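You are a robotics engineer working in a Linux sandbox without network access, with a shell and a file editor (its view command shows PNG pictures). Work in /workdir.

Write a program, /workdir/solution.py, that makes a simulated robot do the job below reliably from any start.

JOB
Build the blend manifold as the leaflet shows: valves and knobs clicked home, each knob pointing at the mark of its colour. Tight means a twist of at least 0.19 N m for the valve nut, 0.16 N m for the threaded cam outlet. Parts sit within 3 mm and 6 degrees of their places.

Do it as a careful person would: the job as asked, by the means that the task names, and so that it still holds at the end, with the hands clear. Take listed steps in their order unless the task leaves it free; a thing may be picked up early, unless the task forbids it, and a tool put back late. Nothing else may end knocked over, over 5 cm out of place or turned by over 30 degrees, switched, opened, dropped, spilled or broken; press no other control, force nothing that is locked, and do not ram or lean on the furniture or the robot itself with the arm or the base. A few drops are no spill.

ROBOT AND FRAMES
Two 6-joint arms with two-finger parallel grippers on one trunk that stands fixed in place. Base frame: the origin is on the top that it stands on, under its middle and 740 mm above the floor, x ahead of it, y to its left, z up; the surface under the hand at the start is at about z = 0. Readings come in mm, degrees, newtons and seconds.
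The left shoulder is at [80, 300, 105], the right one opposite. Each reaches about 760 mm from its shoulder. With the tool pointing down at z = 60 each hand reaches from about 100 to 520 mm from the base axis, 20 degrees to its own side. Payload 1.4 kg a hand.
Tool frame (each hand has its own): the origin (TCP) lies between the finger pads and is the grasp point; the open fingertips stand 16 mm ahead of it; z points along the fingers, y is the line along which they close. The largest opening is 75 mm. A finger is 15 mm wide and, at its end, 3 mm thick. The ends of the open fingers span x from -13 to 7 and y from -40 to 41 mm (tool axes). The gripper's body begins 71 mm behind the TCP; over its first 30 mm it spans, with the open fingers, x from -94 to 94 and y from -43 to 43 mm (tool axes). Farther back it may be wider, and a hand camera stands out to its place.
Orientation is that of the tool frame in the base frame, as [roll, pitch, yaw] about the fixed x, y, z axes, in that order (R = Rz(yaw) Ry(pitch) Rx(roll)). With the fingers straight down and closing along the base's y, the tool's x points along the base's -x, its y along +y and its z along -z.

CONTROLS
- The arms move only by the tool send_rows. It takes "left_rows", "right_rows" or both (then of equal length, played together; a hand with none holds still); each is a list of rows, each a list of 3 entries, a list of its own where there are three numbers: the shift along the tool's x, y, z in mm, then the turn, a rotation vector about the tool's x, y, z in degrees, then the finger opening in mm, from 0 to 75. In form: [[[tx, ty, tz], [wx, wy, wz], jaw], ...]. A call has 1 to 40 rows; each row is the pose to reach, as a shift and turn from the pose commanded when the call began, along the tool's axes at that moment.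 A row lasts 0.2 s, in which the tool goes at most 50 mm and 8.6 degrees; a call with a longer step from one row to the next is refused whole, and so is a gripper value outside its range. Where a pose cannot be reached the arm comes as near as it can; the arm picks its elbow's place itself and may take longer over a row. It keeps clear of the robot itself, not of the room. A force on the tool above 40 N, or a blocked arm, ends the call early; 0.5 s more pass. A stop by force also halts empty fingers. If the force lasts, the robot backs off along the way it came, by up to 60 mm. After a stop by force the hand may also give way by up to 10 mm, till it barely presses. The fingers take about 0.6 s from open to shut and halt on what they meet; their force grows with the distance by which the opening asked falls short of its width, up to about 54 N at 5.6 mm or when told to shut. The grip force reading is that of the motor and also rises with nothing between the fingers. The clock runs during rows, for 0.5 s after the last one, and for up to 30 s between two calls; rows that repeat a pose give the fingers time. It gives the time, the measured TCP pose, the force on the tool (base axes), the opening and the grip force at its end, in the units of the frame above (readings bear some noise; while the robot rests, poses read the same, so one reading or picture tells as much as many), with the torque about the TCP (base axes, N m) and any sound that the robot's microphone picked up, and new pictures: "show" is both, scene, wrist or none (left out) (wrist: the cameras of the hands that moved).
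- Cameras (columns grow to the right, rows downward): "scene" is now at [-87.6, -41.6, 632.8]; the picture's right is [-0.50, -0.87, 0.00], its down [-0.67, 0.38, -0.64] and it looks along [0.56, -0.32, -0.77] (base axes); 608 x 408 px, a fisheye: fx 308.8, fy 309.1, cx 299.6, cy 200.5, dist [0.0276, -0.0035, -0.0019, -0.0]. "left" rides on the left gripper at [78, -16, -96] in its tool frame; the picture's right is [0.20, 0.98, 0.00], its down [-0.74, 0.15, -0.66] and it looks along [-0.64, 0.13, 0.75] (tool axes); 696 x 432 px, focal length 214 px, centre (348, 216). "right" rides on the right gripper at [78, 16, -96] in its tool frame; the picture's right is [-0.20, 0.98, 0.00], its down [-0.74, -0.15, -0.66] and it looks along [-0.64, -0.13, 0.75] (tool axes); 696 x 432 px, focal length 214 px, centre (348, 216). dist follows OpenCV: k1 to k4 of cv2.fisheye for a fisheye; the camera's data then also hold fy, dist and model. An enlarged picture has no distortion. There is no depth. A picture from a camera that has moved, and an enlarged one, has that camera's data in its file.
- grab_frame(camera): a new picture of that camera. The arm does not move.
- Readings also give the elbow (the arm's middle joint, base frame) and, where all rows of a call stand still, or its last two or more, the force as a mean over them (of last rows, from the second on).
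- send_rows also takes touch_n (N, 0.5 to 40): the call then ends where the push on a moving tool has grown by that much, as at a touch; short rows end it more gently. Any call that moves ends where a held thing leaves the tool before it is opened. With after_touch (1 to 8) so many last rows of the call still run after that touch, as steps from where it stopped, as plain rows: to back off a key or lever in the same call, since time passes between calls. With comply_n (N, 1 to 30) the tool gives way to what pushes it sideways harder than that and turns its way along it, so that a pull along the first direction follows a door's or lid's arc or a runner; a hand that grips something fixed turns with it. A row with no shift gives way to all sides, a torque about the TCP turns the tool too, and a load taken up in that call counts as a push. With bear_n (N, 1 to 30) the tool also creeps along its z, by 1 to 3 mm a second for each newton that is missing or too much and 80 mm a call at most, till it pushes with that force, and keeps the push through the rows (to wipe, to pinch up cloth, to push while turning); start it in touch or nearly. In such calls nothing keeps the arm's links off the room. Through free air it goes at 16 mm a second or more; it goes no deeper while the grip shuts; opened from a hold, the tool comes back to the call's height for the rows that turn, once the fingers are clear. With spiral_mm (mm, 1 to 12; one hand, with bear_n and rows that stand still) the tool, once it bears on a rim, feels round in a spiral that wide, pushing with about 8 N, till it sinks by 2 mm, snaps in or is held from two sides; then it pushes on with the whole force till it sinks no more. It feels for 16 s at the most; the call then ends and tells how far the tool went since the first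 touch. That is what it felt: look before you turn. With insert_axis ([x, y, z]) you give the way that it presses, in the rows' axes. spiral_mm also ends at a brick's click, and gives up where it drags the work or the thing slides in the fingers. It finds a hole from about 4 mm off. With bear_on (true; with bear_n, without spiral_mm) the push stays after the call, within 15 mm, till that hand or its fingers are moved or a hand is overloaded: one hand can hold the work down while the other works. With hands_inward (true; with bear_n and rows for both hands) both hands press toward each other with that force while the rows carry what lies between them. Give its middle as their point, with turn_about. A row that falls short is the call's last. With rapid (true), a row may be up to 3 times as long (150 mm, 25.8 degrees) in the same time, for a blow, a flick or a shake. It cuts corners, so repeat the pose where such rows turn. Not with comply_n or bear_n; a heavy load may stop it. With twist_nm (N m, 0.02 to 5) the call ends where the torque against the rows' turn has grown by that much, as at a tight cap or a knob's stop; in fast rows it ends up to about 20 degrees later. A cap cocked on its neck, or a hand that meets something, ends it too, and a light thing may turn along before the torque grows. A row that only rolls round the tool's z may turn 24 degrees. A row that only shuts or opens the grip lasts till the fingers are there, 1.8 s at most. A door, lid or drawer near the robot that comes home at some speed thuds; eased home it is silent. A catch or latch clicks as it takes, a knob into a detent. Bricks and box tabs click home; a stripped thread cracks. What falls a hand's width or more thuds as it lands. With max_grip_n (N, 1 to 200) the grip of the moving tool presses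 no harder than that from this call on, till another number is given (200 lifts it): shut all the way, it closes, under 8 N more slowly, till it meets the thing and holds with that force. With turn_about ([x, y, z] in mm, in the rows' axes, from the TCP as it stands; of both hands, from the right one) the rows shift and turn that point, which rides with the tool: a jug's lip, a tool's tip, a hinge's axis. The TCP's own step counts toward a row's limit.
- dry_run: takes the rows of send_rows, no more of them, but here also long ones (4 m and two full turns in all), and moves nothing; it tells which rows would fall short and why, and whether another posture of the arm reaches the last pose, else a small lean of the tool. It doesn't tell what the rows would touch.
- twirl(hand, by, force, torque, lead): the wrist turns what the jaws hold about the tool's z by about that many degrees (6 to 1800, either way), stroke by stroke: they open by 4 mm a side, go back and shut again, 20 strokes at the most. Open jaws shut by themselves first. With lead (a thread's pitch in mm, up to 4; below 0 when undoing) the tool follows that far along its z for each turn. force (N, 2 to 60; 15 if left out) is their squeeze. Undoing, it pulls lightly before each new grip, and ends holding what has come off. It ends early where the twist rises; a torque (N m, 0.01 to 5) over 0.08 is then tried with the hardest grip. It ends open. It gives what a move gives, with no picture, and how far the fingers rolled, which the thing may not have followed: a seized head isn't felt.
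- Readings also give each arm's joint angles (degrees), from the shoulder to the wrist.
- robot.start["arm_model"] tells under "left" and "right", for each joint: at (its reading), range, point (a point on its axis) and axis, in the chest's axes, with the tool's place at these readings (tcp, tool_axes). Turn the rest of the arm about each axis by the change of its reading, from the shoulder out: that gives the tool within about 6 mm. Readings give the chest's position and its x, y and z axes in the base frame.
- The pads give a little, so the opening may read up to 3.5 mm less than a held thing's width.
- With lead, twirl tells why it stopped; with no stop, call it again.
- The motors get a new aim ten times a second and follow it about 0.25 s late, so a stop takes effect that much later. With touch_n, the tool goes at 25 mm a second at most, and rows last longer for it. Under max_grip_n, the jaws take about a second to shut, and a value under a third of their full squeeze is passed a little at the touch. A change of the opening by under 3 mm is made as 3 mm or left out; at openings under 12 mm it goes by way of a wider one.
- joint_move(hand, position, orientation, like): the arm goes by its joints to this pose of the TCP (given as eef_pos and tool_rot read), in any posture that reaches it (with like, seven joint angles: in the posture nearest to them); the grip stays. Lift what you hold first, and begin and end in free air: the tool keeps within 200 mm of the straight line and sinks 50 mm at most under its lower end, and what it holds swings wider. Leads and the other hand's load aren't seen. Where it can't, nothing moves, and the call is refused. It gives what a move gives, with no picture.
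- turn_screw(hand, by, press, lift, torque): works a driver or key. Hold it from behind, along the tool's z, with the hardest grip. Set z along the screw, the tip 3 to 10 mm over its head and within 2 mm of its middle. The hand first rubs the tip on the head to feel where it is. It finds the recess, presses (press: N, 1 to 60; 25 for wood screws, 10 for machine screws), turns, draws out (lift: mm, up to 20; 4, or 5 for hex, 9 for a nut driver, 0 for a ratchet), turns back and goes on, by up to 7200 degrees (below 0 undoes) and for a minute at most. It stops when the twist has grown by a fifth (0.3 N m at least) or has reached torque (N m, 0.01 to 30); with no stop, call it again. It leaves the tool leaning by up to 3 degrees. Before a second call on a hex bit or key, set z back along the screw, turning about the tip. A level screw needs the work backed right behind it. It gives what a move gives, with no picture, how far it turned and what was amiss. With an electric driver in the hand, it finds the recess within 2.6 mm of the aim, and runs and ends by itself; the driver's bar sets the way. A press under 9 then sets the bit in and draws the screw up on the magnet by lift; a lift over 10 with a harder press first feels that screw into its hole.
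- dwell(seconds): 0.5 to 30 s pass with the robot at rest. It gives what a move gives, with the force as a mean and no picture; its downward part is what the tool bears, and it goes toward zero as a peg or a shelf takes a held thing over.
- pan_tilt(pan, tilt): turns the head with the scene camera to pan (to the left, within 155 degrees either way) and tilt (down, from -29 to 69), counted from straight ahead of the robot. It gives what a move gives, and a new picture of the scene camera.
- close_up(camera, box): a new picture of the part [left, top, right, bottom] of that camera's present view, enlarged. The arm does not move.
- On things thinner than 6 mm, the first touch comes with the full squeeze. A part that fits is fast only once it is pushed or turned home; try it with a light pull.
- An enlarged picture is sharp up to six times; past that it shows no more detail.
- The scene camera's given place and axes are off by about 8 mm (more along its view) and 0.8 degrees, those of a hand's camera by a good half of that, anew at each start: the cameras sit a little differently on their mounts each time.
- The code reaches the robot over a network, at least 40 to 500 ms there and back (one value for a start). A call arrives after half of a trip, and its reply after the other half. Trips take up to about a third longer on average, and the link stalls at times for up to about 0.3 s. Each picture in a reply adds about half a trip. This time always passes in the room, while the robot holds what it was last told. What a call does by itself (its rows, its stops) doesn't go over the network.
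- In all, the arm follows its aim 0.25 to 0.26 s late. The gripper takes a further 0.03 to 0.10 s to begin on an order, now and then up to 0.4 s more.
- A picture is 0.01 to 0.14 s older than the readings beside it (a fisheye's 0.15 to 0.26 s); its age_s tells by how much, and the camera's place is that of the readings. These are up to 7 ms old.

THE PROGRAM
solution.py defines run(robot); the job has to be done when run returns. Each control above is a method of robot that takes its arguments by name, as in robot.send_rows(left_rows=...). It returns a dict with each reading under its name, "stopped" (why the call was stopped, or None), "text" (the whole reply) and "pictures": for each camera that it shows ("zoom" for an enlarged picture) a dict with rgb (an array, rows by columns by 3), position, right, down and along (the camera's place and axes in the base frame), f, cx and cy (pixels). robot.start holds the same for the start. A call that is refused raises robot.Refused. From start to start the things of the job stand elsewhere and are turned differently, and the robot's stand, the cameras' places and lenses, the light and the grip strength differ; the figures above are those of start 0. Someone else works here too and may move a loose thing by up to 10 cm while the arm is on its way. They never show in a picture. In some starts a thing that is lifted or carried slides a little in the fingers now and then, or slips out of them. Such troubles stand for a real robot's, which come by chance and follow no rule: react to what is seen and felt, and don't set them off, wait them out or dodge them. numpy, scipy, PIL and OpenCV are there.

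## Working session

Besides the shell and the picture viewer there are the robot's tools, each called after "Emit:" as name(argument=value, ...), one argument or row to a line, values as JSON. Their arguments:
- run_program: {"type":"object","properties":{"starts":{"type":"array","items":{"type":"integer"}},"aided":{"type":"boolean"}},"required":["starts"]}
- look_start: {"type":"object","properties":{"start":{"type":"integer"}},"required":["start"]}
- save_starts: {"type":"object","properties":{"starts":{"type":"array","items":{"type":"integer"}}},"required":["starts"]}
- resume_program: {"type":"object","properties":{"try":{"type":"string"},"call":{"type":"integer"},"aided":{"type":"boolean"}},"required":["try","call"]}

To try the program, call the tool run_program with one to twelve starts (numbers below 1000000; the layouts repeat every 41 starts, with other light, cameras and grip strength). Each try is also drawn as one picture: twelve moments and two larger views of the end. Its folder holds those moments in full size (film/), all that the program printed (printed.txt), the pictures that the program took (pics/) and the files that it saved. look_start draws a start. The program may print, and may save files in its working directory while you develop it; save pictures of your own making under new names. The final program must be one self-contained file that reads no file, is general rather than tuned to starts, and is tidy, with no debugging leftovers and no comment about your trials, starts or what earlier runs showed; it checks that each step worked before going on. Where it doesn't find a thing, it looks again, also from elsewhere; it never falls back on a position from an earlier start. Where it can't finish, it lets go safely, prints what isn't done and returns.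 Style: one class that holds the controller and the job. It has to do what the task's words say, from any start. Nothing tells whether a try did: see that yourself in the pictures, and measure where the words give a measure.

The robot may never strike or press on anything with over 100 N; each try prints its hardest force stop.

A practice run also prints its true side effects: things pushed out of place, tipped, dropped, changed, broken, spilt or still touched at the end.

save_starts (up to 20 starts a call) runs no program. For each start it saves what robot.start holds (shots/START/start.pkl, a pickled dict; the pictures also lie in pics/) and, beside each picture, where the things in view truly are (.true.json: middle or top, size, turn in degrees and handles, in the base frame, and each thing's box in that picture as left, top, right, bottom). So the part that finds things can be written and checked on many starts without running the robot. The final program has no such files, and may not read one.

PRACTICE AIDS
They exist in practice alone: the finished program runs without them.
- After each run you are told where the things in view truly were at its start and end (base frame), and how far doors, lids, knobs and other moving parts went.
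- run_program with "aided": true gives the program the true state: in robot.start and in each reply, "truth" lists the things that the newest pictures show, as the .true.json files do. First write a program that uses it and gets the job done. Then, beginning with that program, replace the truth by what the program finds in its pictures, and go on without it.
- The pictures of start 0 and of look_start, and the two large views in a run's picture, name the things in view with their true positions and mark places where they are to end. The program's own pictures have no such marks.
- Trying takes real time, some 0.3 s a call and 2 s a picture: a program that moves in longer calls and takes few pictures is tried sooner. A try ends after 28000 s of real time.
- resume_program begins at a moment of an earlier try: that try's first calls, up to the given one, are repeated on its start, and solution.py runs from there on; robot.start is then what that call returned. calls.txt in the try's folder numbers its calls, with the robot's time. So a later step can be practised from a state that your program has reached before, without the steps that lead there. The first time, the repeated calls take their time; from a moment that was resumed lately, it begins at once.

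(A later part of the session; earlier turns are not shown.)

```bash
cd /workdir && wc -l p*.py devrun.py && cat p1.py
```

```text
  310 p1.py
  203 p2.py
  122 p3.py
  133 p4.py
  438 p5.py
  399 p6.py
   75 devrun.py
 1680 total
"""Builds the blend manifold: check balls, valves, nuts, knobs and the outlet.

Lengths are in mm, angles in degrees, poses are 4 x 4 matrices in the base frame.
Things are found by fitting their shapes to pictures. The arms are calibrated on the manifold.
"""
from contextlib import suppress
from functools import lru_cache
from types import SimpleNamespace as Record

import cv2
import numpy as np
from scipy.optimize import approx_fprime
from scipy.spatial import ConvexHull
from scipy.spatial.transform import Rotation

# ---------------------------------------------------------------- geometry

UP = np.array([0.0, 0.0, 1.0])


def frame(place=(0, 0, 0), turn=(0, 0, 0)):
    """The pose with this origin and rotation vector."""
    pose = np.eye(4)
    pose[:3, :3] = cv2.Rodrigues(np.radians(np.array(turn, float)))[0]
    pose[:3, 3] = place
    return pose


def turned(axis, angles):
    """Turns about the axis "x", "y" or "z", for one angle or a stack of them."""
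    first, second = {"x": (1, 2), "y": (2, 0), "z": (0, 1)}[axis]
    poses = np.tile(np.eye(4), np.shape(angles) + (1, 1))
    poses[..., first, first] = poses[..., second, second] = np.cos(np.radians(angles))
    poses[..., second, first] = np.sin(np.radians(angles))
    poses[..., first, second] = -poses[..., second, first]
    return poses


def inverse(pose):
    return np.linalg.inv(pose)


def offset(pose):
    """Origin and rotation vector of a pose, as six numbers."""
    return np.concatenate([pose[..., :3, 3], Rotation.from_matrix(pose[..., :3, :3]).as_rotvec(degrees=True)], -1)


def carried(pose, points):
    """Points of the pose's own frame, given in the frame that it stands in."""
    origin = pose[..., :3, 3] if np.ndim(points) == 1 else pose[..., None, :3, 3]
    return np.asarray(points, float) @ np.swapaxes(pose[..., :3, :3], -1, -2) + origin


def shifted(pose, shift):
    result = pose.copy()
    result[..., :3, 3] += shift
    return result


def nudged(pose, step):
    """The pose after a shift and a turn about its own origin, both along the base axes."""
    result = frame(turn=step[3:]) @ pose
    result[:3, 3] = pose[:3, 3] + step[:3]
    return result


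def posed(place, heading=0, tilt=0):
    """Pose of a thing whose z leans by tilt toward heading."""
    return frame(place) @ turned("z", heading) @ turned("y", tilt)


def tilt_of(pose):
    return np.degrees(np.arccos(np.clip(pose[..., 2, 2], -1, 1)))


def heading_of(vector):
    return np.degrees(np.arctan2(vector[1], vector[0]))


def wrapped(angle):
    return (angle + 180) % 360 - 180


def distance(a, b):
    return float(np.linalg.norm(np.asarray(a) - b))


# ---------------------------------------------------------------- shapes

def circle(radius, z, centre=(0, 0), count=32):
    angle = np.arange(count) * 2 * np.pi / count
    return np.c_[centre[0] + radius * np.cos(angle), centre[1] + radius * np.sin(angle), np.full(count, float(z))]


def piece(colour, points):
    """The convex hull of these points, in one colour."""
    return Record(colour=colour, points=np.array(points, float))


def lathe(colour, *profile, centre=(0, 0), count=32):
    """A convex solid of revolution from (radius, z) pairs."""
    return piece(colour, np.vstack([circle(radius, z, centre, count) for radius, z in profile]))


def prism(colour, corners, zs):
    return piece(colour, [(x, y, z) for x, y in corners for z in zs])


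def block(colour, xs, ys, zs):
    return prism(colour, [(x, y) for x in xs for y in ys], zs)


def shape(solids, prints=()):
    """Solids, and prints: flat pieces that lie on their tops or undersides."""
    return Record(solids=list(solids), prints=list(prints), points=np.vstack([solid.points for solid in solids]))


def skin(solids, spacing):
    """Points spread over the edges of these solids."""
    points = []
    for solid in solids:
        for triangle in solid.points[ConvexHull(solid.points).simplices]:
            for start, end in zip(triangle, np.roll(triangle, 1, 0)):
                points.append(np.linspace(start, end, int(distance(start, end) / spacing) + 2))
    points = np.vstack(points)
    return points[np.unique(np.round(points / spacing), axis=0, return_index=True)[1]]


def knob_shape(colour):
    return shape([lathe(colour, (15.3, -9.5), (15.3, 8.5), (14.3, 9.5)),
                  prism(colour, [(24.5, 0), (11, 7), (11, -7)], (-9.5, 9.5))],
                 [block("any", (2, 20), (-1.2, 1.2), (9.7,)), lathe("any", (4.2, -9.5))])


COLOURS = ("blue", "yellow", "green")
LATITUDES = np.radians(np.arange(-84, 85, 12))
PARTS = {
    "ball": shape([lathe("white", *zip(8 * np.cos(LATITUDES), 8 * np.sin(LATITUDES)))]),
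    "valve": shape([lathe("white", (8.7, -22.5), (9.9, -21.3), (9.9, -8.5)),
                    lathe("white", (14, -8.5), (14, -4.7)),
                    lathe("white", (8.7, -4.7), (8.7, 9.5), (7.7, 10.5)),
                    lathe("brass", (3.9, 10.5), (3.9, 21.5), (3, 22.5))]),
    "nut": shape([lathe("black", (20.7, -9), (20.7, 8.3), (19.8, 9))], [lathe("any", (9.2, 9)), lathe("any", (15.5, -9))]),
    "outlet": shape([lathe("black", (8.8, -25), (10, -23.5), (10, -12.5)),
                     lathe("black", (15.8, -12.5), (15.8, -2)),
                     lathe("black", (11.8, -2), (11.8, 7)),
                     lathe("black", (9.5, 7), (9.5, 17)),
                     lathe("black", (11.8, 17), (11.8, 23.5), (10.5, 25))]),
    **{colour: knob_shape(colour) for colour in COLOURS},
}

# How a part can rest on a level top: the tilt of its axis and the height of its middle.
RESTS = {"ball": ((0, 8),), "valve": ((90, 14), (0, 22.5), (110, 11.5), (72, 12)), "outlet": ((96, 14), (0, 25)),
         "nut": ((0, 9),), **{colour: ((0, 9.5),) for colour in COLOURS}}
STAGING_RESTS = {"valve": ((0, 22.5), (72, 12))}
TUMBLED = {"nut": ((90, 20.7), (180, 9)), **{colour: ((90, 15.3), (180, 9.5)) for colour in COLOURS}}
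KINDS_OF_COLOUR = {"white": ("ball", "valve"), "black": ("nut", "outlet"), **{colour: (colour,) for colour in COLOURS}}

# The manifold's frame lies on the table; x points away from the marks, y toward the blue bore.
BLOCK_TOP, BOSS_TOP = 46.0, 61.5
BORES = (112.5, 37.5, -37.5)
OUTLET_HOLE = -110.2
MANIFOLD = shape(
    [block("white", (-56, 56), (-168, 178), (0, 5)), block("grey", (-45.1, 45.1), (-142.9, 152.3), (4, BLOCK_TOP))]
    + [lathe("grey", (15.5, BLOCK_TOP), (15.5, BOSS_TOP), centre=(0, y)) for y in BORES]
    + [block("black", (45, 78), (y - 7, y + 7), (18, 34)) for y in BORES],
    [block("grey", (-45.1, 45.1), (-142.9, 152.3), (BLOCK_TOP,))]
    + [prism(colour, [(-24.5, y), (-42.9, y + 15.4), (-42.9, y - 15.4)], (BLOCK_TOP,))
       for colour, y in zip(COLOURS, BORES)]
    + [lathe("hole", (10.37, BOSS_TOP - 1.7), centre=(0, y)) for y in BORES]
    + [lathe("hole", (10.26, BLOCK_TOP), centre=(0, OUTLET_HOLE))])
# Where each part goes, in the leaflet's order: its kind and its place along the manifold.
STEPS = ([(kind, y) for kind in ("ball", "valve", "nut") for y in BORES]
         + list(zip(COLOURS, BORES)) + [("outlet", OUTLET_HOLE)])
# Heights of a part's middle on the manifold: clear of its seat, set on it, home, and as low as the hand takes it.
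HEIGHTS = {kind: Record(look=clear + 25, clear=clear, set_on=set_on, home=home, low=set_on if kind == "ball" else home)
           for kind, (clear, set_on, home) in {"ball": (78, 69.5, 34), "valve": (91, 81.5, 70), "nut": (108, 66, 60),
                                               "outlet": (78, 64, 59), **dict.fromkeys(COLOURS, (109, 90, 88))}.items()}
CLICKING, THREADED = ("valve", *COLOURS), ("nut", "outlet")
PITCH, THREAD, OVERRUN = 2.0, 1080, 500

BOARD_TOP = 8.8
SOCKETS = [((x, pitch * n), outer, inner, top)
           for x, pitch, outer, inner, top in ((27.3, 56, 14, 10.5, 17), (-31.7, 47.5, 9.2, 5.3, 15.5)) for n in (-1, 0, 1)]
BOARD = shape([block("grey", (-52, 52), (-78, 78), (0, BOARD_TOP))]
              + [lathe("grey", (outer, BOARD_TOP), (outer, top), centre=centre) for centre, outer, _, top in SOCKETS],
              [lathe("any", (radius, top), centre=centre) for centre, *radii, top in SOCKETS for radius in radii])
# The leaflet's frame lies under the middle of its front edge; x points to its back.
LEAFLET = shape([piece("white", [(x, y, z) for x, z in ((0, 0), (132, 265), (193, 0)) for y in (-210, 210)])],
                [block("wood", (-45, 0), (-230, 230), (0,))])

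# ---------------------------------------------------------------- the robot

HANDS = ("left", "right")
SIDE = {"left": -1, "right": 1}
SHOULDER = {"left": np.array([60.0, 300.0, 105.0]), "right": np.array([60.0, -300.0, 105.0])}
JOINT_RANGE = np.array([[-148, 173], [-88, 118], [2, 175], [-88, 88], [20, 160], [-118, 118]], float)
LINKS = np.array([[0, 0, 0], [20, 0, 0], [0, 0, 264], [-60, 0, 245], [0, 0, 73.9], [0, 0, 0], [44.1, 0, 166.3]])
LINK_MASS = (1.3, 1.0, 0.45, 0.4, 0.55)
SAG = np.array([0, 0.08, 0.1, 0.4, -0.3, 0])
TUCKED = np.array([0, -10, 95, 80, 90, 0.0])
PARKED = np.array([-140, 35, 45, 80, 90, 0.0])
DOWNWARD = np.diag([-1.0, 1, -1, 1])

# A finger's sections in the tool frame: z, the x of its slanted side, and its thickness.
FINGER = ((16, -5.5, 2), (0, -18, 4.5), (-22, -38, 10), (-39, -59, 17), (-52, -90, 24), (-69, -94, 24))
PALM = [block("black", (-94, 7), (-43, 43), (-88, -69)), block("black", (-92, -70), (-15, 15), (-108, -88)),
        lathe("black", (30, -145), (30, -88), centre=(-44, 0), count=8)]
LINK_SOLIDS = (
    [lathe("black", (40, -105), (44, -40), (44, 30), count=8)],
    [block("white", (-33, 33), (-36, 36), (-33, 297))],
    [block("black", (-92, 36), (-42, 42), (-36, 70)), block("white", (-92, -28), (-32, 32), (70, 275))],
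    [block("black", (-45, 45), (-35, 35), (-30, 105))],
    [block("black", (-60, 45), (-33, 33), (-33, 33))])
STAND = [lathe("black", (54, 0), (54, 46)), lathe("black", (36, 46), (36, 100)),
         piece("black", np.vstack([circle(25, 100, (-15, 0)), circle(25, 480, (-135, 0))])),
         *(block("black", (22, 98), (y - 101, y + 101), (0, 5)) for y in (-300, 300))]


def fingers(jaw):
    return [piece("black", [(x, side * (jaw / 2 + y), z) for z, slant, thickness in sections
                            for x in (slant, 6.5) for y in (0, thickness)])
            for sections in zip(FINGER, FINGER[1:]) for side in (-1, 1)]


def camera_solids(hand):
    middle = 16 * SIDE[hand]
    return [piece("black", [(x, middle + y, z) for x, z in ((80, -127), (100, -108), (85, -91), (64, -108))
                            for y in (-17, 17)]),
            block("black", (-17, 80), (-8, 8) + np.array(middle / 2), (-131, -112))]


@lru_cache(maxsize=None)
def hand_points(hand, jaw):
    """Points on the gripper in the tool frame, and the room that each of them should keep."""
    points = np.vstack([skin(fingers(jaw)[:2], 5), skin(fingers(jaw)[2:], 14), skin(PALM + camera_solids(hand), 22)])
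    return points, np.clip((16 - points[:, 2]) / 10, 0, 9)


FOREARM_POINTS = {2: skin([block("white", (-92, -28), (-32, 32), (150, 275))], 45),
                  3: skin(LINK_SOLIDS[3], 45), 4: skin(LINK_SOLIDS[4], 45)}
PART_POINTS = {kind: skin(model.solids, 8) for kind, model in PARTS.items()}


def link_frames(hand, joints):
    """Poses of the six links and of the tool, for one set of joint angles or a stack of them."""
    angles = np.moveaxis(np.asarray(joints, float), -1, 0)
    side = SIDE[hand]
    turns = (turned("z", side * angles[0]), *turned("y", angles[1:4]),
             turned("x", side * (angles[4] - 90)), turned("z", side * angles[5]), np.eye(4))
    pose, frames = frame(SHOULDER[hand]), []
    for link, turn in zip(LINKS, turns):
        pose = pose @ shifted(turn, link)
        frames.append(pose)
    return frames


def tool_pose(hand, joints):
    return link_frames(hand, joints)[-1]


def joints_for(hand, poses):
    """Joint angles for one tool pose or a stack of them; NaN where the arm is too short."""
    side, axes = SIDE[hand], poses[..., :3, :3]
    wrist = poses[..., :3, 3] - axes @ LINKS[6] - SHOULDER[hand]
    swing = np.arctan2(wrist[..., 1], wrist[..., 0])
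    cos, sin = np.cos(swing)[..., None], np.sin(swing)[..., None]
    ahead = cos * axes[..., 0, :] + sin * axes[..., 1, :]
    across = cos * axes[..., 1, :] - sin * axes[..., 0, :]
    pitch = np.arctan2(ahead[..., 2], axes[..., 2, 2]) % (2 * np.pi)
    x = np.hypot(wrist[..., 0], wrist[..., 1]) - LINKS[1, 0] - LINKS[4, 2] * np.sin(pitch)
    z = wrist[..., 2] - LINKS[4, 2] * np.cos(pitch)
    upper, fore = LINKS[2, 2], np.linalg.norm(LINKS[3])
    with np.errstate(invalid="ignore"):
        bend = np.arccos((x * x + z * z - upper ** 2 - fore ** 2) / (2 * upper * fore))
    shoulder = np.arctan2(x, z) - np.arctan2(fore * np.sin(bend), upper + fore * np.cos(bend))
    elbow = bend + np.arctan2(-LINKS[3, 0], LINKS[3, 2])
    return np.degrees(np.stack([side * swing, shoulder, elbow, pitch - shoulder - elbow,
                                np.pi / 2 - side * np.arcsin(np.clip(across[..., 2], -1, 1)),
                                side * np.arctan2(across[..., 0], across[..., 1])], -1))


def joint_room(joints):
    """Degrees left to the nearest joint stop; a nearly straight elbow counts as one."""
    room = np.minimum(joints - JOINT_RANGE[:, 0], JOINT_RANGE[:, 1] - joints).min(-1)
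    return np.nan_to_num(np.minimum(room, (joints[..., 2] - 22) / 2), nan=-99)


def weight_torque(hand, joints):
    """Torque of the arm's own weight about each joint, in N m."""
    frames = link_frames(hand, np.nan_to_num(joints))
    origins = [pose[..., :3, 3] for pose in frames]
    forward = frames[5][..., :3, 2]
    centres = [(origins[n] + origins[n + 1]) / 2 for n in (1, 2, 3)] + [origins[4] + n * forward for n in (20, 75)]
    torque = np.zeros(np.shape(joints))
    for joint in range(1, 5):
        axis = frames[joint][..., :3, 1] if joint < 4 else SIDE[hand] * frames[joint][..., :3, 0]
        lever = sum(mass * (centre - origins[joint]) for mass, centre in zip(LINK_MASS[joint - 1:], centres[joint - 1:]))
        torque[..., joint] = 9.81e-3 * np.cross(axis, -lever)[..., 2]
    return torque


def joint_path(hand, stations, pace=(38, 7.5)):
    """Joint angles that lead through the stations; the tool goes and turns by no more than pace in a step."""
    path = []
    for start, end in zip(stations, stations[1:]):
        poses = tool_pose(hand, np.linspace(start, end, 9))
        steps = np.linalg.norm(offset(inverse(poses[:-1]) @ poses[1:]).reshape(-1, 2, 3), axis=2)
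        path.append(np.linspace(start, end, int(8 * (steps / pace).max()) + 2)[1:])
    return np.vstack(path)
```

```bash
cd /workdir && cat p4.py p5.py
```

```text
# ---------------------------------------------------------------- room to move

CELL, CORNER, GRID = 2.0, np.array([-400.0, -1150.0]), (800, 1050)


def cells_of(points):
    """Row and column of the plan of the table under each point."""
    return np.clip((points[..., :2] - CORNER) / CELL + 0.5, 0, np.array(GRID) - 1).astype(int)


def plan_points():
    rows, columns = np.indices(GRID, np.float32)
    return np.dstack([rows * CELL + CORNER[0], columns * CELL + CORNER[1], np.zeros(GRID)]).astype(np.float32)


def table_outline(views):
    """The table's top as a flat piece: the hull of the largest stretch of wood in these views."""
    points, wood = plan_points(), np.zeros(GRID, np.uint8)
    for view in views:
        wood |= cv2.remap(view.maps["wood"], project(view, points).astype(np.float32), None, cv2.INTER_LINEAR) > 0.7
    _, labels, stats, _ = cv2.connectedComponentsWithStats(cv2.erode(wood, np.ones((5, 5))))
    corners = cv2.convexHull(points[labels == np.argmax(stats[1:, 4]) + 1, :2].copy())[:, 0]
    return prism("wood", cv2.approxPolyDP(corners, 3, True)[:, 0], (0,))


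def obstacle_map(things):
    """For each of some heights, how far every cell lies from the things that reach that high."""
    heights = np.zeros(GRID, np.float32)
    for top, points in sorted(((float(points[:, 2].max()), points) for points in things), key=lambda entry: entry[0]):
        fill_hull(heights, (points[:, 1::-1] - CORNER[::-1]) / CELL, top)
    levels = np.array([9.5, 17.3, 20, 29, 38, 47, 62, 70, 85, 101, 160, 215, 270, 500, 900])
    tops = [heights[(heights > low) & (heights <= high)].max(initial=0) for low, high in zip(np.r_[0, levels], levels)]
    return [(top, CELL * (cv2.distanceTransform(np.uint8(heights <= low), cv2.DIST_L2, 5) - 1).clip(0))
            for low, top in zip(np.r_[0, levels], tops) if top > 0]


def room_at(obstacles, points):
    """Distance of each point from the table and the obstacles; below zero inside them."""
    cells = cells_of(points)
    index, room = cells[..., 0] * GRID[1] + cells[..., 1], points[..., 2].astype(np.float32)
    for top, distances in obstacles:
        aside, over = distances.take(index), points[..., 2].astype(np.float32) - top
        room = np.minimum(room, np.where(aside > 0, np.hypot(aside, over.clip(0)), over))
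    return room


def room_for(obstacles, hand, joints, jaw, load=None):
    """How much room the hand, its load and the forearm have to spare at each set of joint angles."""
    frames, (points, margins) = link_frames(hand, joints), hand_points(hand, round(jaw))
    room = (room_at(obstacles, carried(frames[-1], points)) - margins).min(-1)
    for link, points in FOREARM_POINTS.items():
        room = np.minimum(room, room_at(obstacles, carried(frames[link], points)).min(-1) - 12)
    if load is not None:
        room = np.minimum(room, room_at(obstacles, carried(frames[-1] @ load.hold, PART_POINTS[load.kind])).min(-1))
    return room


# ---------------------------------------------------------------- ways to hold a part

WIDTHS = {"ball": 16, "valve": 17.4, "nut": 41.4, "outlet": 23.6, **{colour: 31 for colour in COLOURS}}
# The point of a part's axis that the fingers pinch: when they point along it, and how much higher when they lean.
PINCHES = {"ball": (0, 0), "valve": (1.5, 4.8), "nut": (0, 2), "outlet": (8, 4), **{c: (0, 2) for c in COLOURS}}
LEANS = {"ball": [0], "valve": range(-70, 111, 10), "outlet": range(-70, 111, 10)}
LIFT = 35
STOP_COST = 5
ATTEMPTS = 8


def hold_of(kind, lean, depth=11, pointer=0):
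    """Pose of a part in the tool frame, its axis leaning by so much from the fingers' direction."""
    base, rise = PINCHES[kind]
    pinch = base + rise * abs(np.sin(np.radians(lean))) * (1 if abs(lean) <= 110 else -1)
    return frame((0, 0, depth)) @ turned("y", lean) @ turned("x", 180) @ frame((0, 0, -pinch), (0, 0, pointer))


def is_tumbled(part):
    return part.kind in TUMBLED and tilt_of(part.pose) > 45


@lru_cache(maxsize=None)
def holds_of(kind, all_round):
    """All holds worth trying, and what speaks against each."""
    leans = range(-180, 180, 15) if all_round else LEANS.get(kind, range(-60, 61, 10))
    depths = (11, 13, 16) if kind == "ball" else (11, 13)
    pointers = (-30, -15, 0, 15, 30, 150, 180, 210) if kind in COLOURS else (0,)
    choices = [(lean, depth, pointer) for lean in leans for depth in depths for pointer in pointers]
    costs = [0.2 * (depth - 11) ** 2 + abs(np.sin(np.radians(pointer))) + (abs(pointer) > 90) for _, depth, pointer in choices]
    return np.array([hold_of(kind, *choice) for choice in choices]), np.array(costs)


def spins_of(kind):
    """The turns that leave a part looking the same."""
    spins = turned("z", [0] if kind in COLOURS else np.arange(0, 360, 15))
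    if kind == "ball":
        spins = (spins[:, None] @ turned("y", np.arange(-48, 49, 12))).reshape(-1, 4, 4)
    return spins


def backed_off(tools, length):
    """The tool raised as steeply as it can be without a finger passing through what lies between the two."""
    closing = tools[..., :3, 1]
    way = UP - closing * closing[..., 2:]
    return shifted(tools, length * way / (np.linalg.norm(way, axis=-1, keepdims=True) + 1e-9))


def grips_at(obstacles, hand, kind, pose, holds, lift=LIFT):
    """For each hold of a part in this pose: the best tool pose, how wide to open there, and what speaks against it."""
    tools = pose @ spins_of(kind) @ inverse(holds)[:, None]
    joints, tilts = joints_for(hand, tools), 180 - tilt_of(tools)
    reach = np.minimum(joint_room(joints), joint_room(joints_for(hand, backed_off(tools, lift))))
    slopes = np.degrees(np.arcsin(abs(tools[..., 2, 1]).clip(0, 1)))
    costs = (14 - reach).clip(0) / 5 + (tilts / 35) ** 2 + slopes / 8
    costs[(reach < 3) | (slopes > 35) | (tilts > 80)] = np.inf
    jaws = np.full(costs.shape, WIDTHS[kind])
    for gap, allowance in ((0, -1), (4.5, -1), (9, 1.5)):
        keep = np.isfinite(costs)
        room = room_for(obstacles, hand, joints[keep], WIDTHS[kind] + 2 * gap)
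        costs[keep] += np.where(room > allowance, (3 - room).clip(0) / 3, np.inf if allowance < 0 else 1.5)
        jaws[keep] = np.where(room > allowance, WIDTHS[kind] + 2 * gap, jaws[keep])
    best = np.arange(len(holds)), np.argmin(costs, axis=1)
    return Record(tools=tools[best], jaws=jaws[best], costs=costs[best])


def lined_up(kind, pose, goal):
    """The pose at the goal that a part in this pose reaches with the least turn."""
    if kind in COLOURS:
        return goal
    axis = np.zeros(3) if kind == "ball" else np.cross(pose[:3, 2], goal[:3, 2])
    sine = np.linalg.norm(axis)
    turn = axis / (sine + 1e-12) * np.degrees(np.arctan2(sine, pose[:3, 2] @ goal[:3, 2]))
    return nudged(pose, np.r_[goal[:3, 3] - pose[:3, 3], turn])


# ---------------------------------------------------------------- the controller and the job

CAMERAS = (*HANDS, "scene")
# Doubt about each camera's errors: its mount (shift, turn), then its arm's joint offsets and sag.
ERROR_SPREAD = np.array([[4] * 3 + [0.5] * 3 + [2] * 6 + [0.15] * 6] * 2 + [[8] * 3 + [0.7] * 3 + [1] * 12])
SURVEY = ((190, 170), (470, 130), (190, -200), (470, -230), (150, -570), (450, -560), (700, -350))


class Setback(Exception):
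    """A step went wrong in a way that a fresh look and another try may mend."""


class ManifoldBuilder:
    def __init__(self, robot):
        self.robot = robot
        self.reading = dict(robot.start)
        pictures = robot.start["pictures"]
        self.aim = {hand: tool_pose(hand, self.read_joints(hand)) for hand in HANDS}
        self.jaw = {hand: 75.0 for hand in HANDS}
        self.mount = {hand: inverse(self.aim[hand]) @ given_camera(pictures[hand]) for hand in HANDS}
        self.lens = pictures
        self.wood = {camera: wood_colour(pictures[camera]["rgb"]) for camera in CAMERAS}
        self.errors = dict(zip(CAMERAS, np.zeros(ERROR_SPREAD.shape)))
        self.sightings = []
        self.manifold = self.board = self.leaflet = self.table = None
        self.loose, self.seated = [], []
        self.held = None
        self.hand = "right"
        self.clicked, self.turned = False, 0
        self.setbacks = 0
        self.random = np.random.default_rng(0)

    # ------------------------------------------------------------ readings

    def call(self, control, **arguments):
        try:
            reply = getattr(self.robot, control)(**arguments)
        except self.robot.Refused as refusal:
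            raise Setback(f"{control} was refused: {refusal}") from refusal
        self.reading.update(reply)
        self.clicked |= any(line.startswith("heard") and ("snap" in line or "click" in line)
                            for line in reply["text"].splitlines())
        return reply

    def read_joints(self, hand):
        return np.delete(self.reading[hand + "_joint angles"], 2)

    def true_joints(self, hand, joints):
        errors = self.errors[hand]
        return joints + errors[6:12] + (SAG + errors[12:]) * weight_torque(hand, joints)

    def joints_to_ask(self, hand, joints):
        return 2 * joints - self.true_joints(hand, joints)

    def joints(self, hand):
        return self.true_joints(hand, self.read_joints(hand))

    def tool(self, hand):
        return tool_pose(hand, self.joints(hand))

    def push(self, hand):
        """How hard the tool presses down."""
        return self.reading[hand + "_contact_force"][2]

    def is_holding(self, hand, kind):
        return -4.5 < self.reading[hand + "_width"] - WIDTHS[kind] < 2.5

    # ------------------------------------------------------------ motion

    def send(self, hand, poses, **options):
        """Runs the tool through poses as the motors count them; tells why it stopped early, if it did."""
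        while len(poses):
            rows = offset(inverse(self.aim[hand]) @ np.array(poses[:40]))
            rows = rows[:np.argmax(np.r_[np.linalg.norm(rows[:, 3:], axis=1) > 165, True])]
            arguments = {hand + "_rows": [[row[:3].tolist(), row[3:].tolist(), float(self.jaw[hand])] for row in rows]}
            stopped = self.call("send_rows", **arguments, **options)["stopped"]
            self.aim[hand], poses = poses[len(rows) - 1], poses[len(rows):]
            reached = tool_pose(hand, self.read_joints(hand))
            if stopped or "bear_n" in options:
                self.aim[hand] = reached
            elif not len(poses) and abs(self.push(hand)) < 4:
                lag = offset(inverse(self.aim[hand]) @ reached).reshape(2, 3)
                excess = np.clip(1 - np.array([1.2, 0.6]) / (np.linalg.norm(lag, axis=1) + 1e-9), 0, 1)
                self.aim[hand] = self.aim[hand] @ frame(*(lag * excess[:, None]))
            if self.held and self.held.hand == hand and not self.is_holding(hand, self.held.kind):
                raise Setback(f"the {self.held.kind} slipped in the fingers")
            if stopped:
                return stopped
        return None

    def run_joints(self, hand, stations):
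        path = joint_path(hand, [joints_for(hand, self.aim[hand]), *self.joints_to_ask(hand, np.array(stations))])
        stopped = self.send(hand, tool_pose(hand, np.vstack([path, path[-1]])))
        if stopped:
            raise Setback("a move was stopped: " + stopped)

    def run_line(self, hand, end, pace, **options):
        """Goes straight to a pose as the motors count it, by pace mm a row."""
        step = offset(inverse(self.aim[hand]) @ end)
        count = int(max(np.linalg.norm(step[:3]) / pace, np.linalg.norm(step[3:]) / 4)) + 1
        shares = np.r_[np.arange(1, count + 1) / count, 1]
        return self.send(hand, [self.aim[hand] @ frame(*(share * step).reshape(2, 3)) for share in shares], **options)

    def asked(self, hand, tools):
        """The poses to ask for so that the tool truly gets to these."""
        joints = joints_for(hand, tools)
        if np.isnan(joints).any():
            raise Setback("a pose is out of reach")
        return tool_pose(hand, self.joints_to_ask(hand, joints))

    def glide(self, hand, tool, pace=12, **options):
        return self.run_line(hand, self.asked(hand, tool), pace, **options)

    def shift(self, hand, way, pace=12, **options):
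        return self.run_line(hand, shifted(self.aim[hand], way), pace, **options)

    def settle(self, hand, tool, tolerance=1.5):
        """Goes to a pose in free air and takes out what friction leaves over."""
        self.glide(hand, tool)
        for _ in range(3):
            gap = tool[:3, 3] - self.tool(hand)[:3, 3]
            if np.linalg.norm(gap * (1, 1, 0.3)) < tolerance:
                break
            self.shift(hand, 0.7 * gap)
        if distance(tool[:3, 3], self.tool(hand)[:3, 3]) > 5:
            raise Setback("the hand does not get to its place")

    def approach(self, hand, tool):
        """Goes slowly toward a pose until the tool meets something. Friction can feign a touch, so it tries twice."""
        for force in (7, 12):
            if not self.glide(hand, tool, 2, touch_n=force):
                break
        self.ease(hand)

    def rise(self, hand):
        """Draws the hand straight back from its work, as far as it reaches."""
        tools = np.array([backed_off(self.tool(hand), length) for length in (LIFT, 25, 15, 5)])
        self.glide(hand, tools[np.argmax(joint_room(joints_for(hand, tools)) > 1)])

    def ease(self, hand):
        """Rises till the tool hardly presses."""
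        for _ in range(3):
            if self.push(hand) < 4:
                break
            self.shift(hand, UP * (self.push(hand) - 2) / 3)

    def set_jaw(self, hand, jaw, **options):
        self.jaw[hand] = min(jaw, 75)
        self.send(hand, [self.aim[hand]] * 3, **options)

    def obstacles(self, without=None):
        things = [solid.points for solid in STAND] + [circle(55, 370, SHOULDER[hand]) for hand in HANDS]
        things.append(carried(self.manifold, block("wall", (400, 700), (-1500, 1500), (800,)).points))
        things += [carried(self.leaflet, block("step", (front - 12, 205), (-222, 222), (top,)).points)
                   for front, top in ((0, 46), (22, 100), (48, 155), (76, 210), (104, 268))]
        placed = [(MANIFOLD, self.manifold)] + [(PARTS[part.kind], part.pose) for part in self.loose + self.seated
                                                if part is not without]
        if self.board is not None:
            placed.append((BOARD, self.board))
        return obstacle_map(things + [carried(pose, solid.points) for model, pose in placed for solid in model.solids])

    def travel(self, hand, goal, margin=14):
        """Goes to these joint angles by the shortest of some ways that keeps clear of everything."""
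        def detours(joints):
            tucked = np.r_[joints[0], TUCKED[1:5], joints[5]]
            raised = joints_for(hand, shifted(tool_pose(hand, joints), 55 * UP))
            return [[], [joints + 0.35 * (tucked - joints)], [tucked]] + (
                [[raised], [raised, tucked]] if joint_room(raised) > 3 else [])
< truncated lines 304-319 >
...oints(hand)[0]
        if abs(swing - PARKED[0]) > 10:
            self.run_joints(hand, [np.r_[swing, TUCKED[1:]], np.r_[PARKED[0], TUCKED[1:]], PARKED])

    def park(self, hand):
        if abs(self.joints(hand)[0] - PARKED[0]) > 10:
            self.travel(hand, np.r_[self.joints(hand)[0], TUCKED[1:]])
            self.tuck(hand)

    def take_turn(self, hand):
        """Leaves the table to this hand."""
        self.park(HANDS[hand == "left"])
        self.hand = hand
        if abs(self.joints(hand)[0] - PARKED[0]) <= 10:
            self.run_joints(hand, [np.r_[PARKED[0], TUCKED[1:]], np.r_[-50, TUCKED[1:]]])

    # ------------------------------------------------------------ looking

    def camera_pose(self, camera, source):
        """True pose of a camera; the source is its arm's joint readings, or the scene camera's given pose."""
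        if camera != "scene":
            source = tool_pose(camera, self.true_joints(camera, source)) @ self.mount[camera]
        return source @ frame(*self.errors[camera][:6].reshape(2, 3))

    def look(self, camera, box=None):
        """A new view, with the mask of the pixels that the robot hides."""
        if box is None:
            picture = self.call("grab_frame", camera=camera)["pictures"][camera]
        else:
            picture = self.call("close_up", camera=camera, box=[int(side) for side in box])["pictures"]["zoom"]
        source = given_camera(picture) if camera == "scene" else self.read_joints(camera)
        view = make_view(picture, self.camera_pose(camera, source), self.wood[camera])
        view.name, view.source, view.arms = camera, source, silhouette(view, STAND, np.eye(4), 14)
        view.fingers = np.zeros_like(view.arms)
        for hand in HANDS:
            frames, gripper = link_frames(hand, self.joints(hand)), fingers(self.reading[hand + "_width"]) + PALM
            if hand == camera:
                view.fingers = silhouette(view, gripper, frames[-1], 1.2)
                bodies = zip(LINK_SOLIDS[:2], frames)
            else:
                bodies = [*zip(LINK_SOLIDS, frames), (gripper + camera_solids(hand), frames[-1])]
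            for solids, pose in bodies:
                view.arms |= silhouette(view, solids, pose, 14)
        view.hidden = view.arms | view.fingers
        return view

    def zoom(self, hand, points, margin):
        """An enlarged view of these points and a margin in mm round them."""
        lens, size = self.lens[hand], np.array(self.lens[hand]["rgb"].shape[1::-1])
        local = carried(inverse(self.camera_pose(hand, self.read_joints(hand))), points)
        pixels = pixels_of(Record(f=lens["f"], middle=np.array([lens["cx"], lens["cy"]])), local).clip(0, size)
        span = np.ptp(pixels, axis=0) + 2 * margin * lens["f"] / max(local[:, 2].mean(), 50)
        half = size * np.clip((span / size).max(), 1 / 6, 1) / 2
        middle = np.clip((pixels.min(0) + pixels.max(0)) / 2, half, size - half)
        return self.look(hand, np.r_[middle - half, middle + half])

    def look_from_head(self, place, span=200):
        sight = np.r_[place[:2], 0] - self.lens["scene"]["position"]
        tilt = np.degrees(np.arctan2(-sight[2], np.linalg.norm(sight[:2])))
        picture = self.call("pan_tilt", pan=float(heading_of(sight)), tilt=float(min(tilt, 68)))["pictures"]["scene"]
        lens = Record(camera=given_camera(picture), f=picture["f"], middle=np.array([picture["cx"], picture["cy"]]))
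        middle = np.clip(project(lens, np.r_[place[:2], 0]), span / 2, np.array(picture["rgb"].shape[1::-1]) - span / 2)
        return self.look("scene", np.r_[middle - span / 2, middle + span / 2])

    def covered(self, view, parts, margin=2):
        """The pixels that the robot, what it holds, or these parts hide."""
        hidden = view.hidden
        if self.held:
            parts = [*parts, Record(kind=self.held.kind, pose=self.tool(self.held.hand) @ self.held.hold)]
        for part in parts:
            hidden = hidden | silhouette(view, PARTS[part.kind].solids, part.pose, margin)
        return hidden

    def manifold_sides(self, view):
        return silhouette(view, MANIFOLD.solids, self.manifold, 2.5) & ~silhouette(view, MANIFOLD.prints[:1], self.manifold, 0)

    def clutter(self, view):
        """The pixels where no loose part is to be sought."""
        table = silhouette(view, [self.table], np.eye(4), 0) | silhouette(view, MANIFOLD.prints[:1], self.manifold, 0)
        leaflet = silhouette(view, LEAFLET.solids, self.leaflet, 10)
        return self.covered(view, self.seated, 4) | self.manifold_sides(view) | leaflet | ~table

    def level_at(self, view, pixel):
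        """Height of the top on which a part rests that shows at this pixel."""
        for pose, model, top in ((self.manifold, MANIFOLD.prints[0], BLOCK_TOP), (self.board, BOARD.solids[0], BOARD_TOP)):
            if pose is not None:
                place = carried(inverse(pose), on_plane(view, pixel, top + 10))[:2]
                if (place > model.points.min(0)[:2] - 6).all() and (place < model.points.max(0)[:2] + 6).all():
                    return top
        return 0

    def observe(self, view):
        """Brings the list of loose parts up to date with a view."""
        def is_plain(part):
            sight = view.camera[:3, 3] - part.pose[:3, 3]
            return np.linalg.norm(sight) < 2 * view.f and sight[2] > 0.4 * np.linalg.norm(sight)

        hidden = self.clutter(view)
        found = [part for part in find_parts(view, hidden, self.level_at) if is_plain(part)
                 and min(distance(part.pose[:3, 3], SHOULDER[hand]) for hand in HANDS) < 760]
        for part in list(self.loose):
            twins = [new for new in found if distance(new.pose[:3, 3], part.pose[:3, 3]) < 20]
            shown = visible(project(view, carried(part.pose, PART_POINTS[part.kind])), hidden).mean()
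            if is_plain(part) and shown > 0.9 or any(new.seen >= min(part.seen, 0.9) for new in twins):
                self.loose = [other for other in self.loose if other is not part]
            else:
                found = [new for new in found if all(new is not twin for twin in twins)]
        self.loose += found

    def viewpoints(self, hand, target, near, far, margin):
        """Joint angles from which the hand's camera sees a point past its fingers, and its lines of sight."""
        count, uniform = 5000, self.random.uniform
        tools = turned("z", uniform(0, 360, count)) @ DOWNWARD @ turned("y", uniform(-55, 30, count))
        tools = tools @ turned("x", uniform(-30, 30, count))
        rays = np.c_[uniform(-0.55, 0.55, count), uniform(-0.6, -0.1, count), np.ones(count)]
        rays *= (uniform(near, far, count) / np.linalg.norm(rays, axis=1))[:, None]
        tools = shifted(tools, target - np.einsum("nij,nj->ni", tools[:, :3, :3], carried(self.mount[hand], rays)))
        joints, eyes = joints_for(hand, tools), carried(tools, self.mount[hand][:3, 3])
        keep = np.flatnonzero((joint_room(joints) > 8) & (eyes[:, 2] - target[2] > 0.4 * np.linalg.norm(rays, axis=1)))
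        obstacles = self.obstacles()
        keep = keep[room_for(obstacles, hand, joints[keep], 75) > margin]
        if not len(keep):
            raise Setback("the hand finds no place to look from")
        sights = eyes[keep] - target
        beam = target + sights[:, None] * np.linspace(0.2, 0.7, 12)[:, None]
        return joints[keep], sights, room_at(obstacles, beam).min(1)

    def go_and_look(self, hand, target, slant=20, length=170, near=None):
        """Brings the hand's camera to where it sees a point from about this slant and distance."""
        self.take_turn(hand)
        joints, sights, beam_room = self.viewpoints(hand, target, 0.85 * length, 2 * length, 18)
        lengths = np.linalg.norm(sights, axis=1)
        slants = np.degrees(np.arccos(sights[:, 2] / lengths))
        way = abs(joints - (self.joints(hand) if near is None else near)).sum(1)
        costs = abs(slants - slant) / 6 + abs(lengths - length) / 35 + (20 - beam_room).clip(0) / 3 + way / 70
        self.travel(hand, joints[np.argmin(costs + self.doubt(costs.shape))])

    def doubt(self, size):
        """Chance added to costs, so that a step that has failed is tried in another way."""
        return self.random.uniform(0, 0.8 * min(self.setbacks, 5), size)

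    # ------------------------------------------------------------ calibration

    def sight(self, view, fit, anchor):
        """Keeps what a fit of the "manifold" or the "fingers" says about the camera's pose."""
        noise = [0.5] * 3 + [0.12] * 3 if anchor == "manifold" else [0.3] * 3 + [0.2] * 3
        covariance = inverse(fit.information + 1e-4 * np.eye(6)) + np.diag(noise) ** 2
        self.sightings.append(Record(camera=view.name, source=view.source, anchor=anchor,
                                     pose=inverse(fit.pose) @ view.camera, weight=inverse(np.linalg.cholesky(covariance))))

    def calibrate(self):
        """Finds the errors of arms and cameras, and the manifold's place, that best explain all sightings."""
        groups = [[entry for entry in self.sightings if (entry.camera, entry.anchor) == key]
                  for key in sorted({(entry.camera, entry.anchor) for entry in self.sightings})]

        def misfit(values):
            self.manifold = posed((*values[:2], 0), values[2])
            self.errors = dict(zip(CAMERAS, values[3:].reshape(ERROR_SPREAD.shape) * ERROR_SPREAD))
            terms = [values[3:]]
            for group in groups:
                camera, sources = group[0].camera, np.array([entry.source for entry in group])
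                anchors = self.manifold if group[0].anchor == "manifold" else tool_pose(
                    camera, self.true_joints(camera, sources))
                seen, reckoned = anchors @ np.array([entry.pose for entry in group]), self.camera_pose(camera, sources)
                gaps = np.c_[(seen - reckoned)[:, :3, 3], offset(seen @ inverse(reckoned))[:, 3:]]
                terms.append(np.einsum("nij,nj->ni", [entry.weight for entry in group], gaps).ravel())
            return np.concatenate(terms)

        errors = np.array([self.errors[camera] for camera in CAMERAS]) / ERROR_SPREAD
        values = np.r_[self.manifold[:2, 3], heading_of(self.manifold[:3, 0]), errors.ravel()]
        slopes, weights = approx_fprime(values, misfit, 1e-4), 1
        for _ in range(8):
            values -= np.linalg.solve(weights * slopes.T @ slopes, weights * slopes.T @ misfit(values))
            weights = 1 / np.hypot(1, misfit(values) / 2.5)
        self.residual = misfit(values)

    def sight_manifold(self, view):
        """Finds the manifold near its known place in a view, and calibrates with it."""
        match = slide_match(view, view.hidden, MANIFOLD, self.manifold @ turned("z", (-5, 0, 5)), 3, 45)
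        fit = fit_edges(view, view.hidden, MANIFOLD, match.pose, (12, 12, 12, 2.5, 2.5, 2.5), 8, False, view.camera[:3, 3])
        if fit.support > 0.55 and fit.hits > 90:
            self.sight(view, fit, "manifold")
            self.calibrate()
            return True
        return False

    def sight_fingers(self, hand, jaw):
        self.set_jaw(hand, jaw)
        tips, tool = shape(fingers(self.reading[hand + "_width"])[:4]), self.tool(hand)
        view = self.zoom(hand, carried(tool, tips.points), 12)
        hidden = view.arms | silhouette(view, fingers(self.reading[hand + "_width"])[4:], tool, 4)
        fit = fit_edges(view, hidden, tips, tool, (5, 5, 5, 0.5, 0.5, 0.5), 8, pivot=view.camera[:3, 3])
        if fit.support > 0.5:
            self.sight(view, fit, "fingers")
            self.calibrate()

    def calibrate_arm(self, hand):
        """Shows the fingers to the hand's camera, then the manifold from postures that differ widely."""
        self.take_turn(hand)
        self.travel(hand, np.r_[35, TUCKED[1:]])
        for jaw in (40, 75):
            self.sight_fingers(hand, jaw)
        joints, sights, _ = self.viewpoints(hand, carried(self.manifold, (0, 20, BLOCK_TOP)), 200, 450, 60)
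        steep = np.argsort(-sights[:, 2] / np.linalg.norm(sights, axis=1))[:max(len(joints) * 2 // 3, 12)]
        joints, chosen = joints[steep], [0]
        scaled = joints / (20, 20, 25, 25, 25, 60)
        while len(chosen) < 9:
            chosen.append(np.argmax(np.linalg.norm(scaled[:, None] - scaled[chosen], axis=2).min(1)))
        tour, seen = list(joints[chosen]), 0
        while tour:
            self.travel(hand, tour.pop(np.argmin([abs(stop - self.joints(hand)).max() for stop in tour])), 55)
            seen += self.sight_manifold(self.zoom(hand, carried(self.manifold, MANIFOLD.points), 25))
        if seen < 5:
            raise Setback(f"the {hand} camera does not make out the manifold")

    def find_furniture(self, overview, table):
        """Finds the leaflet and the parts board, once the manifold's place is known."""
        overview.camera = self.camera_pose("scene", overview.source)
        hidden = overview.hidden | silhouette(overview, MANIFOLD.solids, self.manifold, 5)
        hidden |= ~silhouette(overview, [table], np.eye(4), 0)
        self.leaflet = self.manifold @ frame((195, 0, 0))
        for reach, turns in ((150, np.arange(-24, 25, 4)), (30, np.arange(-4, 5))):
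            self.leaflet = slide_match(overview, hidden, LEAFLET, self.leaflet @ turned("z", turns), 5, reach).pose
        board = find_grey(overview, hidden, BOARD, BOARD_TOP)
        if board is not None:
            view = self.look_from_head(board[:3, 3], 115)
            fits = [fit_edges(view, view.hidden, BOARD, pose, (5, 5, 0.3, 0.1, 0.1, 4), 6)
                    for pose in board @ turned("z", (0, 180))]
            self.board = max(fits, key=lambda fit: fit.hits).pose

    def find_manifold(self):
        """Looks for the manifold from the head, in several directions if need be; gives the view that shows it."""
        for place in ((400, -170), (400, 100), (300, -450), (650, -170)):
            overview = self.look_from_head(place, 380)
            off_table = ~silhouette(overview, [table_outline([overview])], np.eye(4), 0)
            self.manifold = find_grey(overview, overview.hidden | off_table, MANIFOLD, BLOCK_TOP)
            if self.manifold is not None and self.sight_manifold(self.look_from_head(self.manifold[:3, 3], 170)):
                return overview
        raise Setback("the manifold is not to be seen")

    def prepare(self):
        for hand in HANDS:
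            self.tuck(hand)
        overview = self.find_manifold()
        self.find_furniture(overview, table_outline([overview]))
        for hand in HANDS[::-1]:
            self.calibrate_arm(hand)
        self.park("left")
        views = [self.look_from_head(place) for place in SURVEY]
        self.table = table_outline(views)
        self.find_furniture(overview, self.table)
        for view in views:
            self.observe(view)
```

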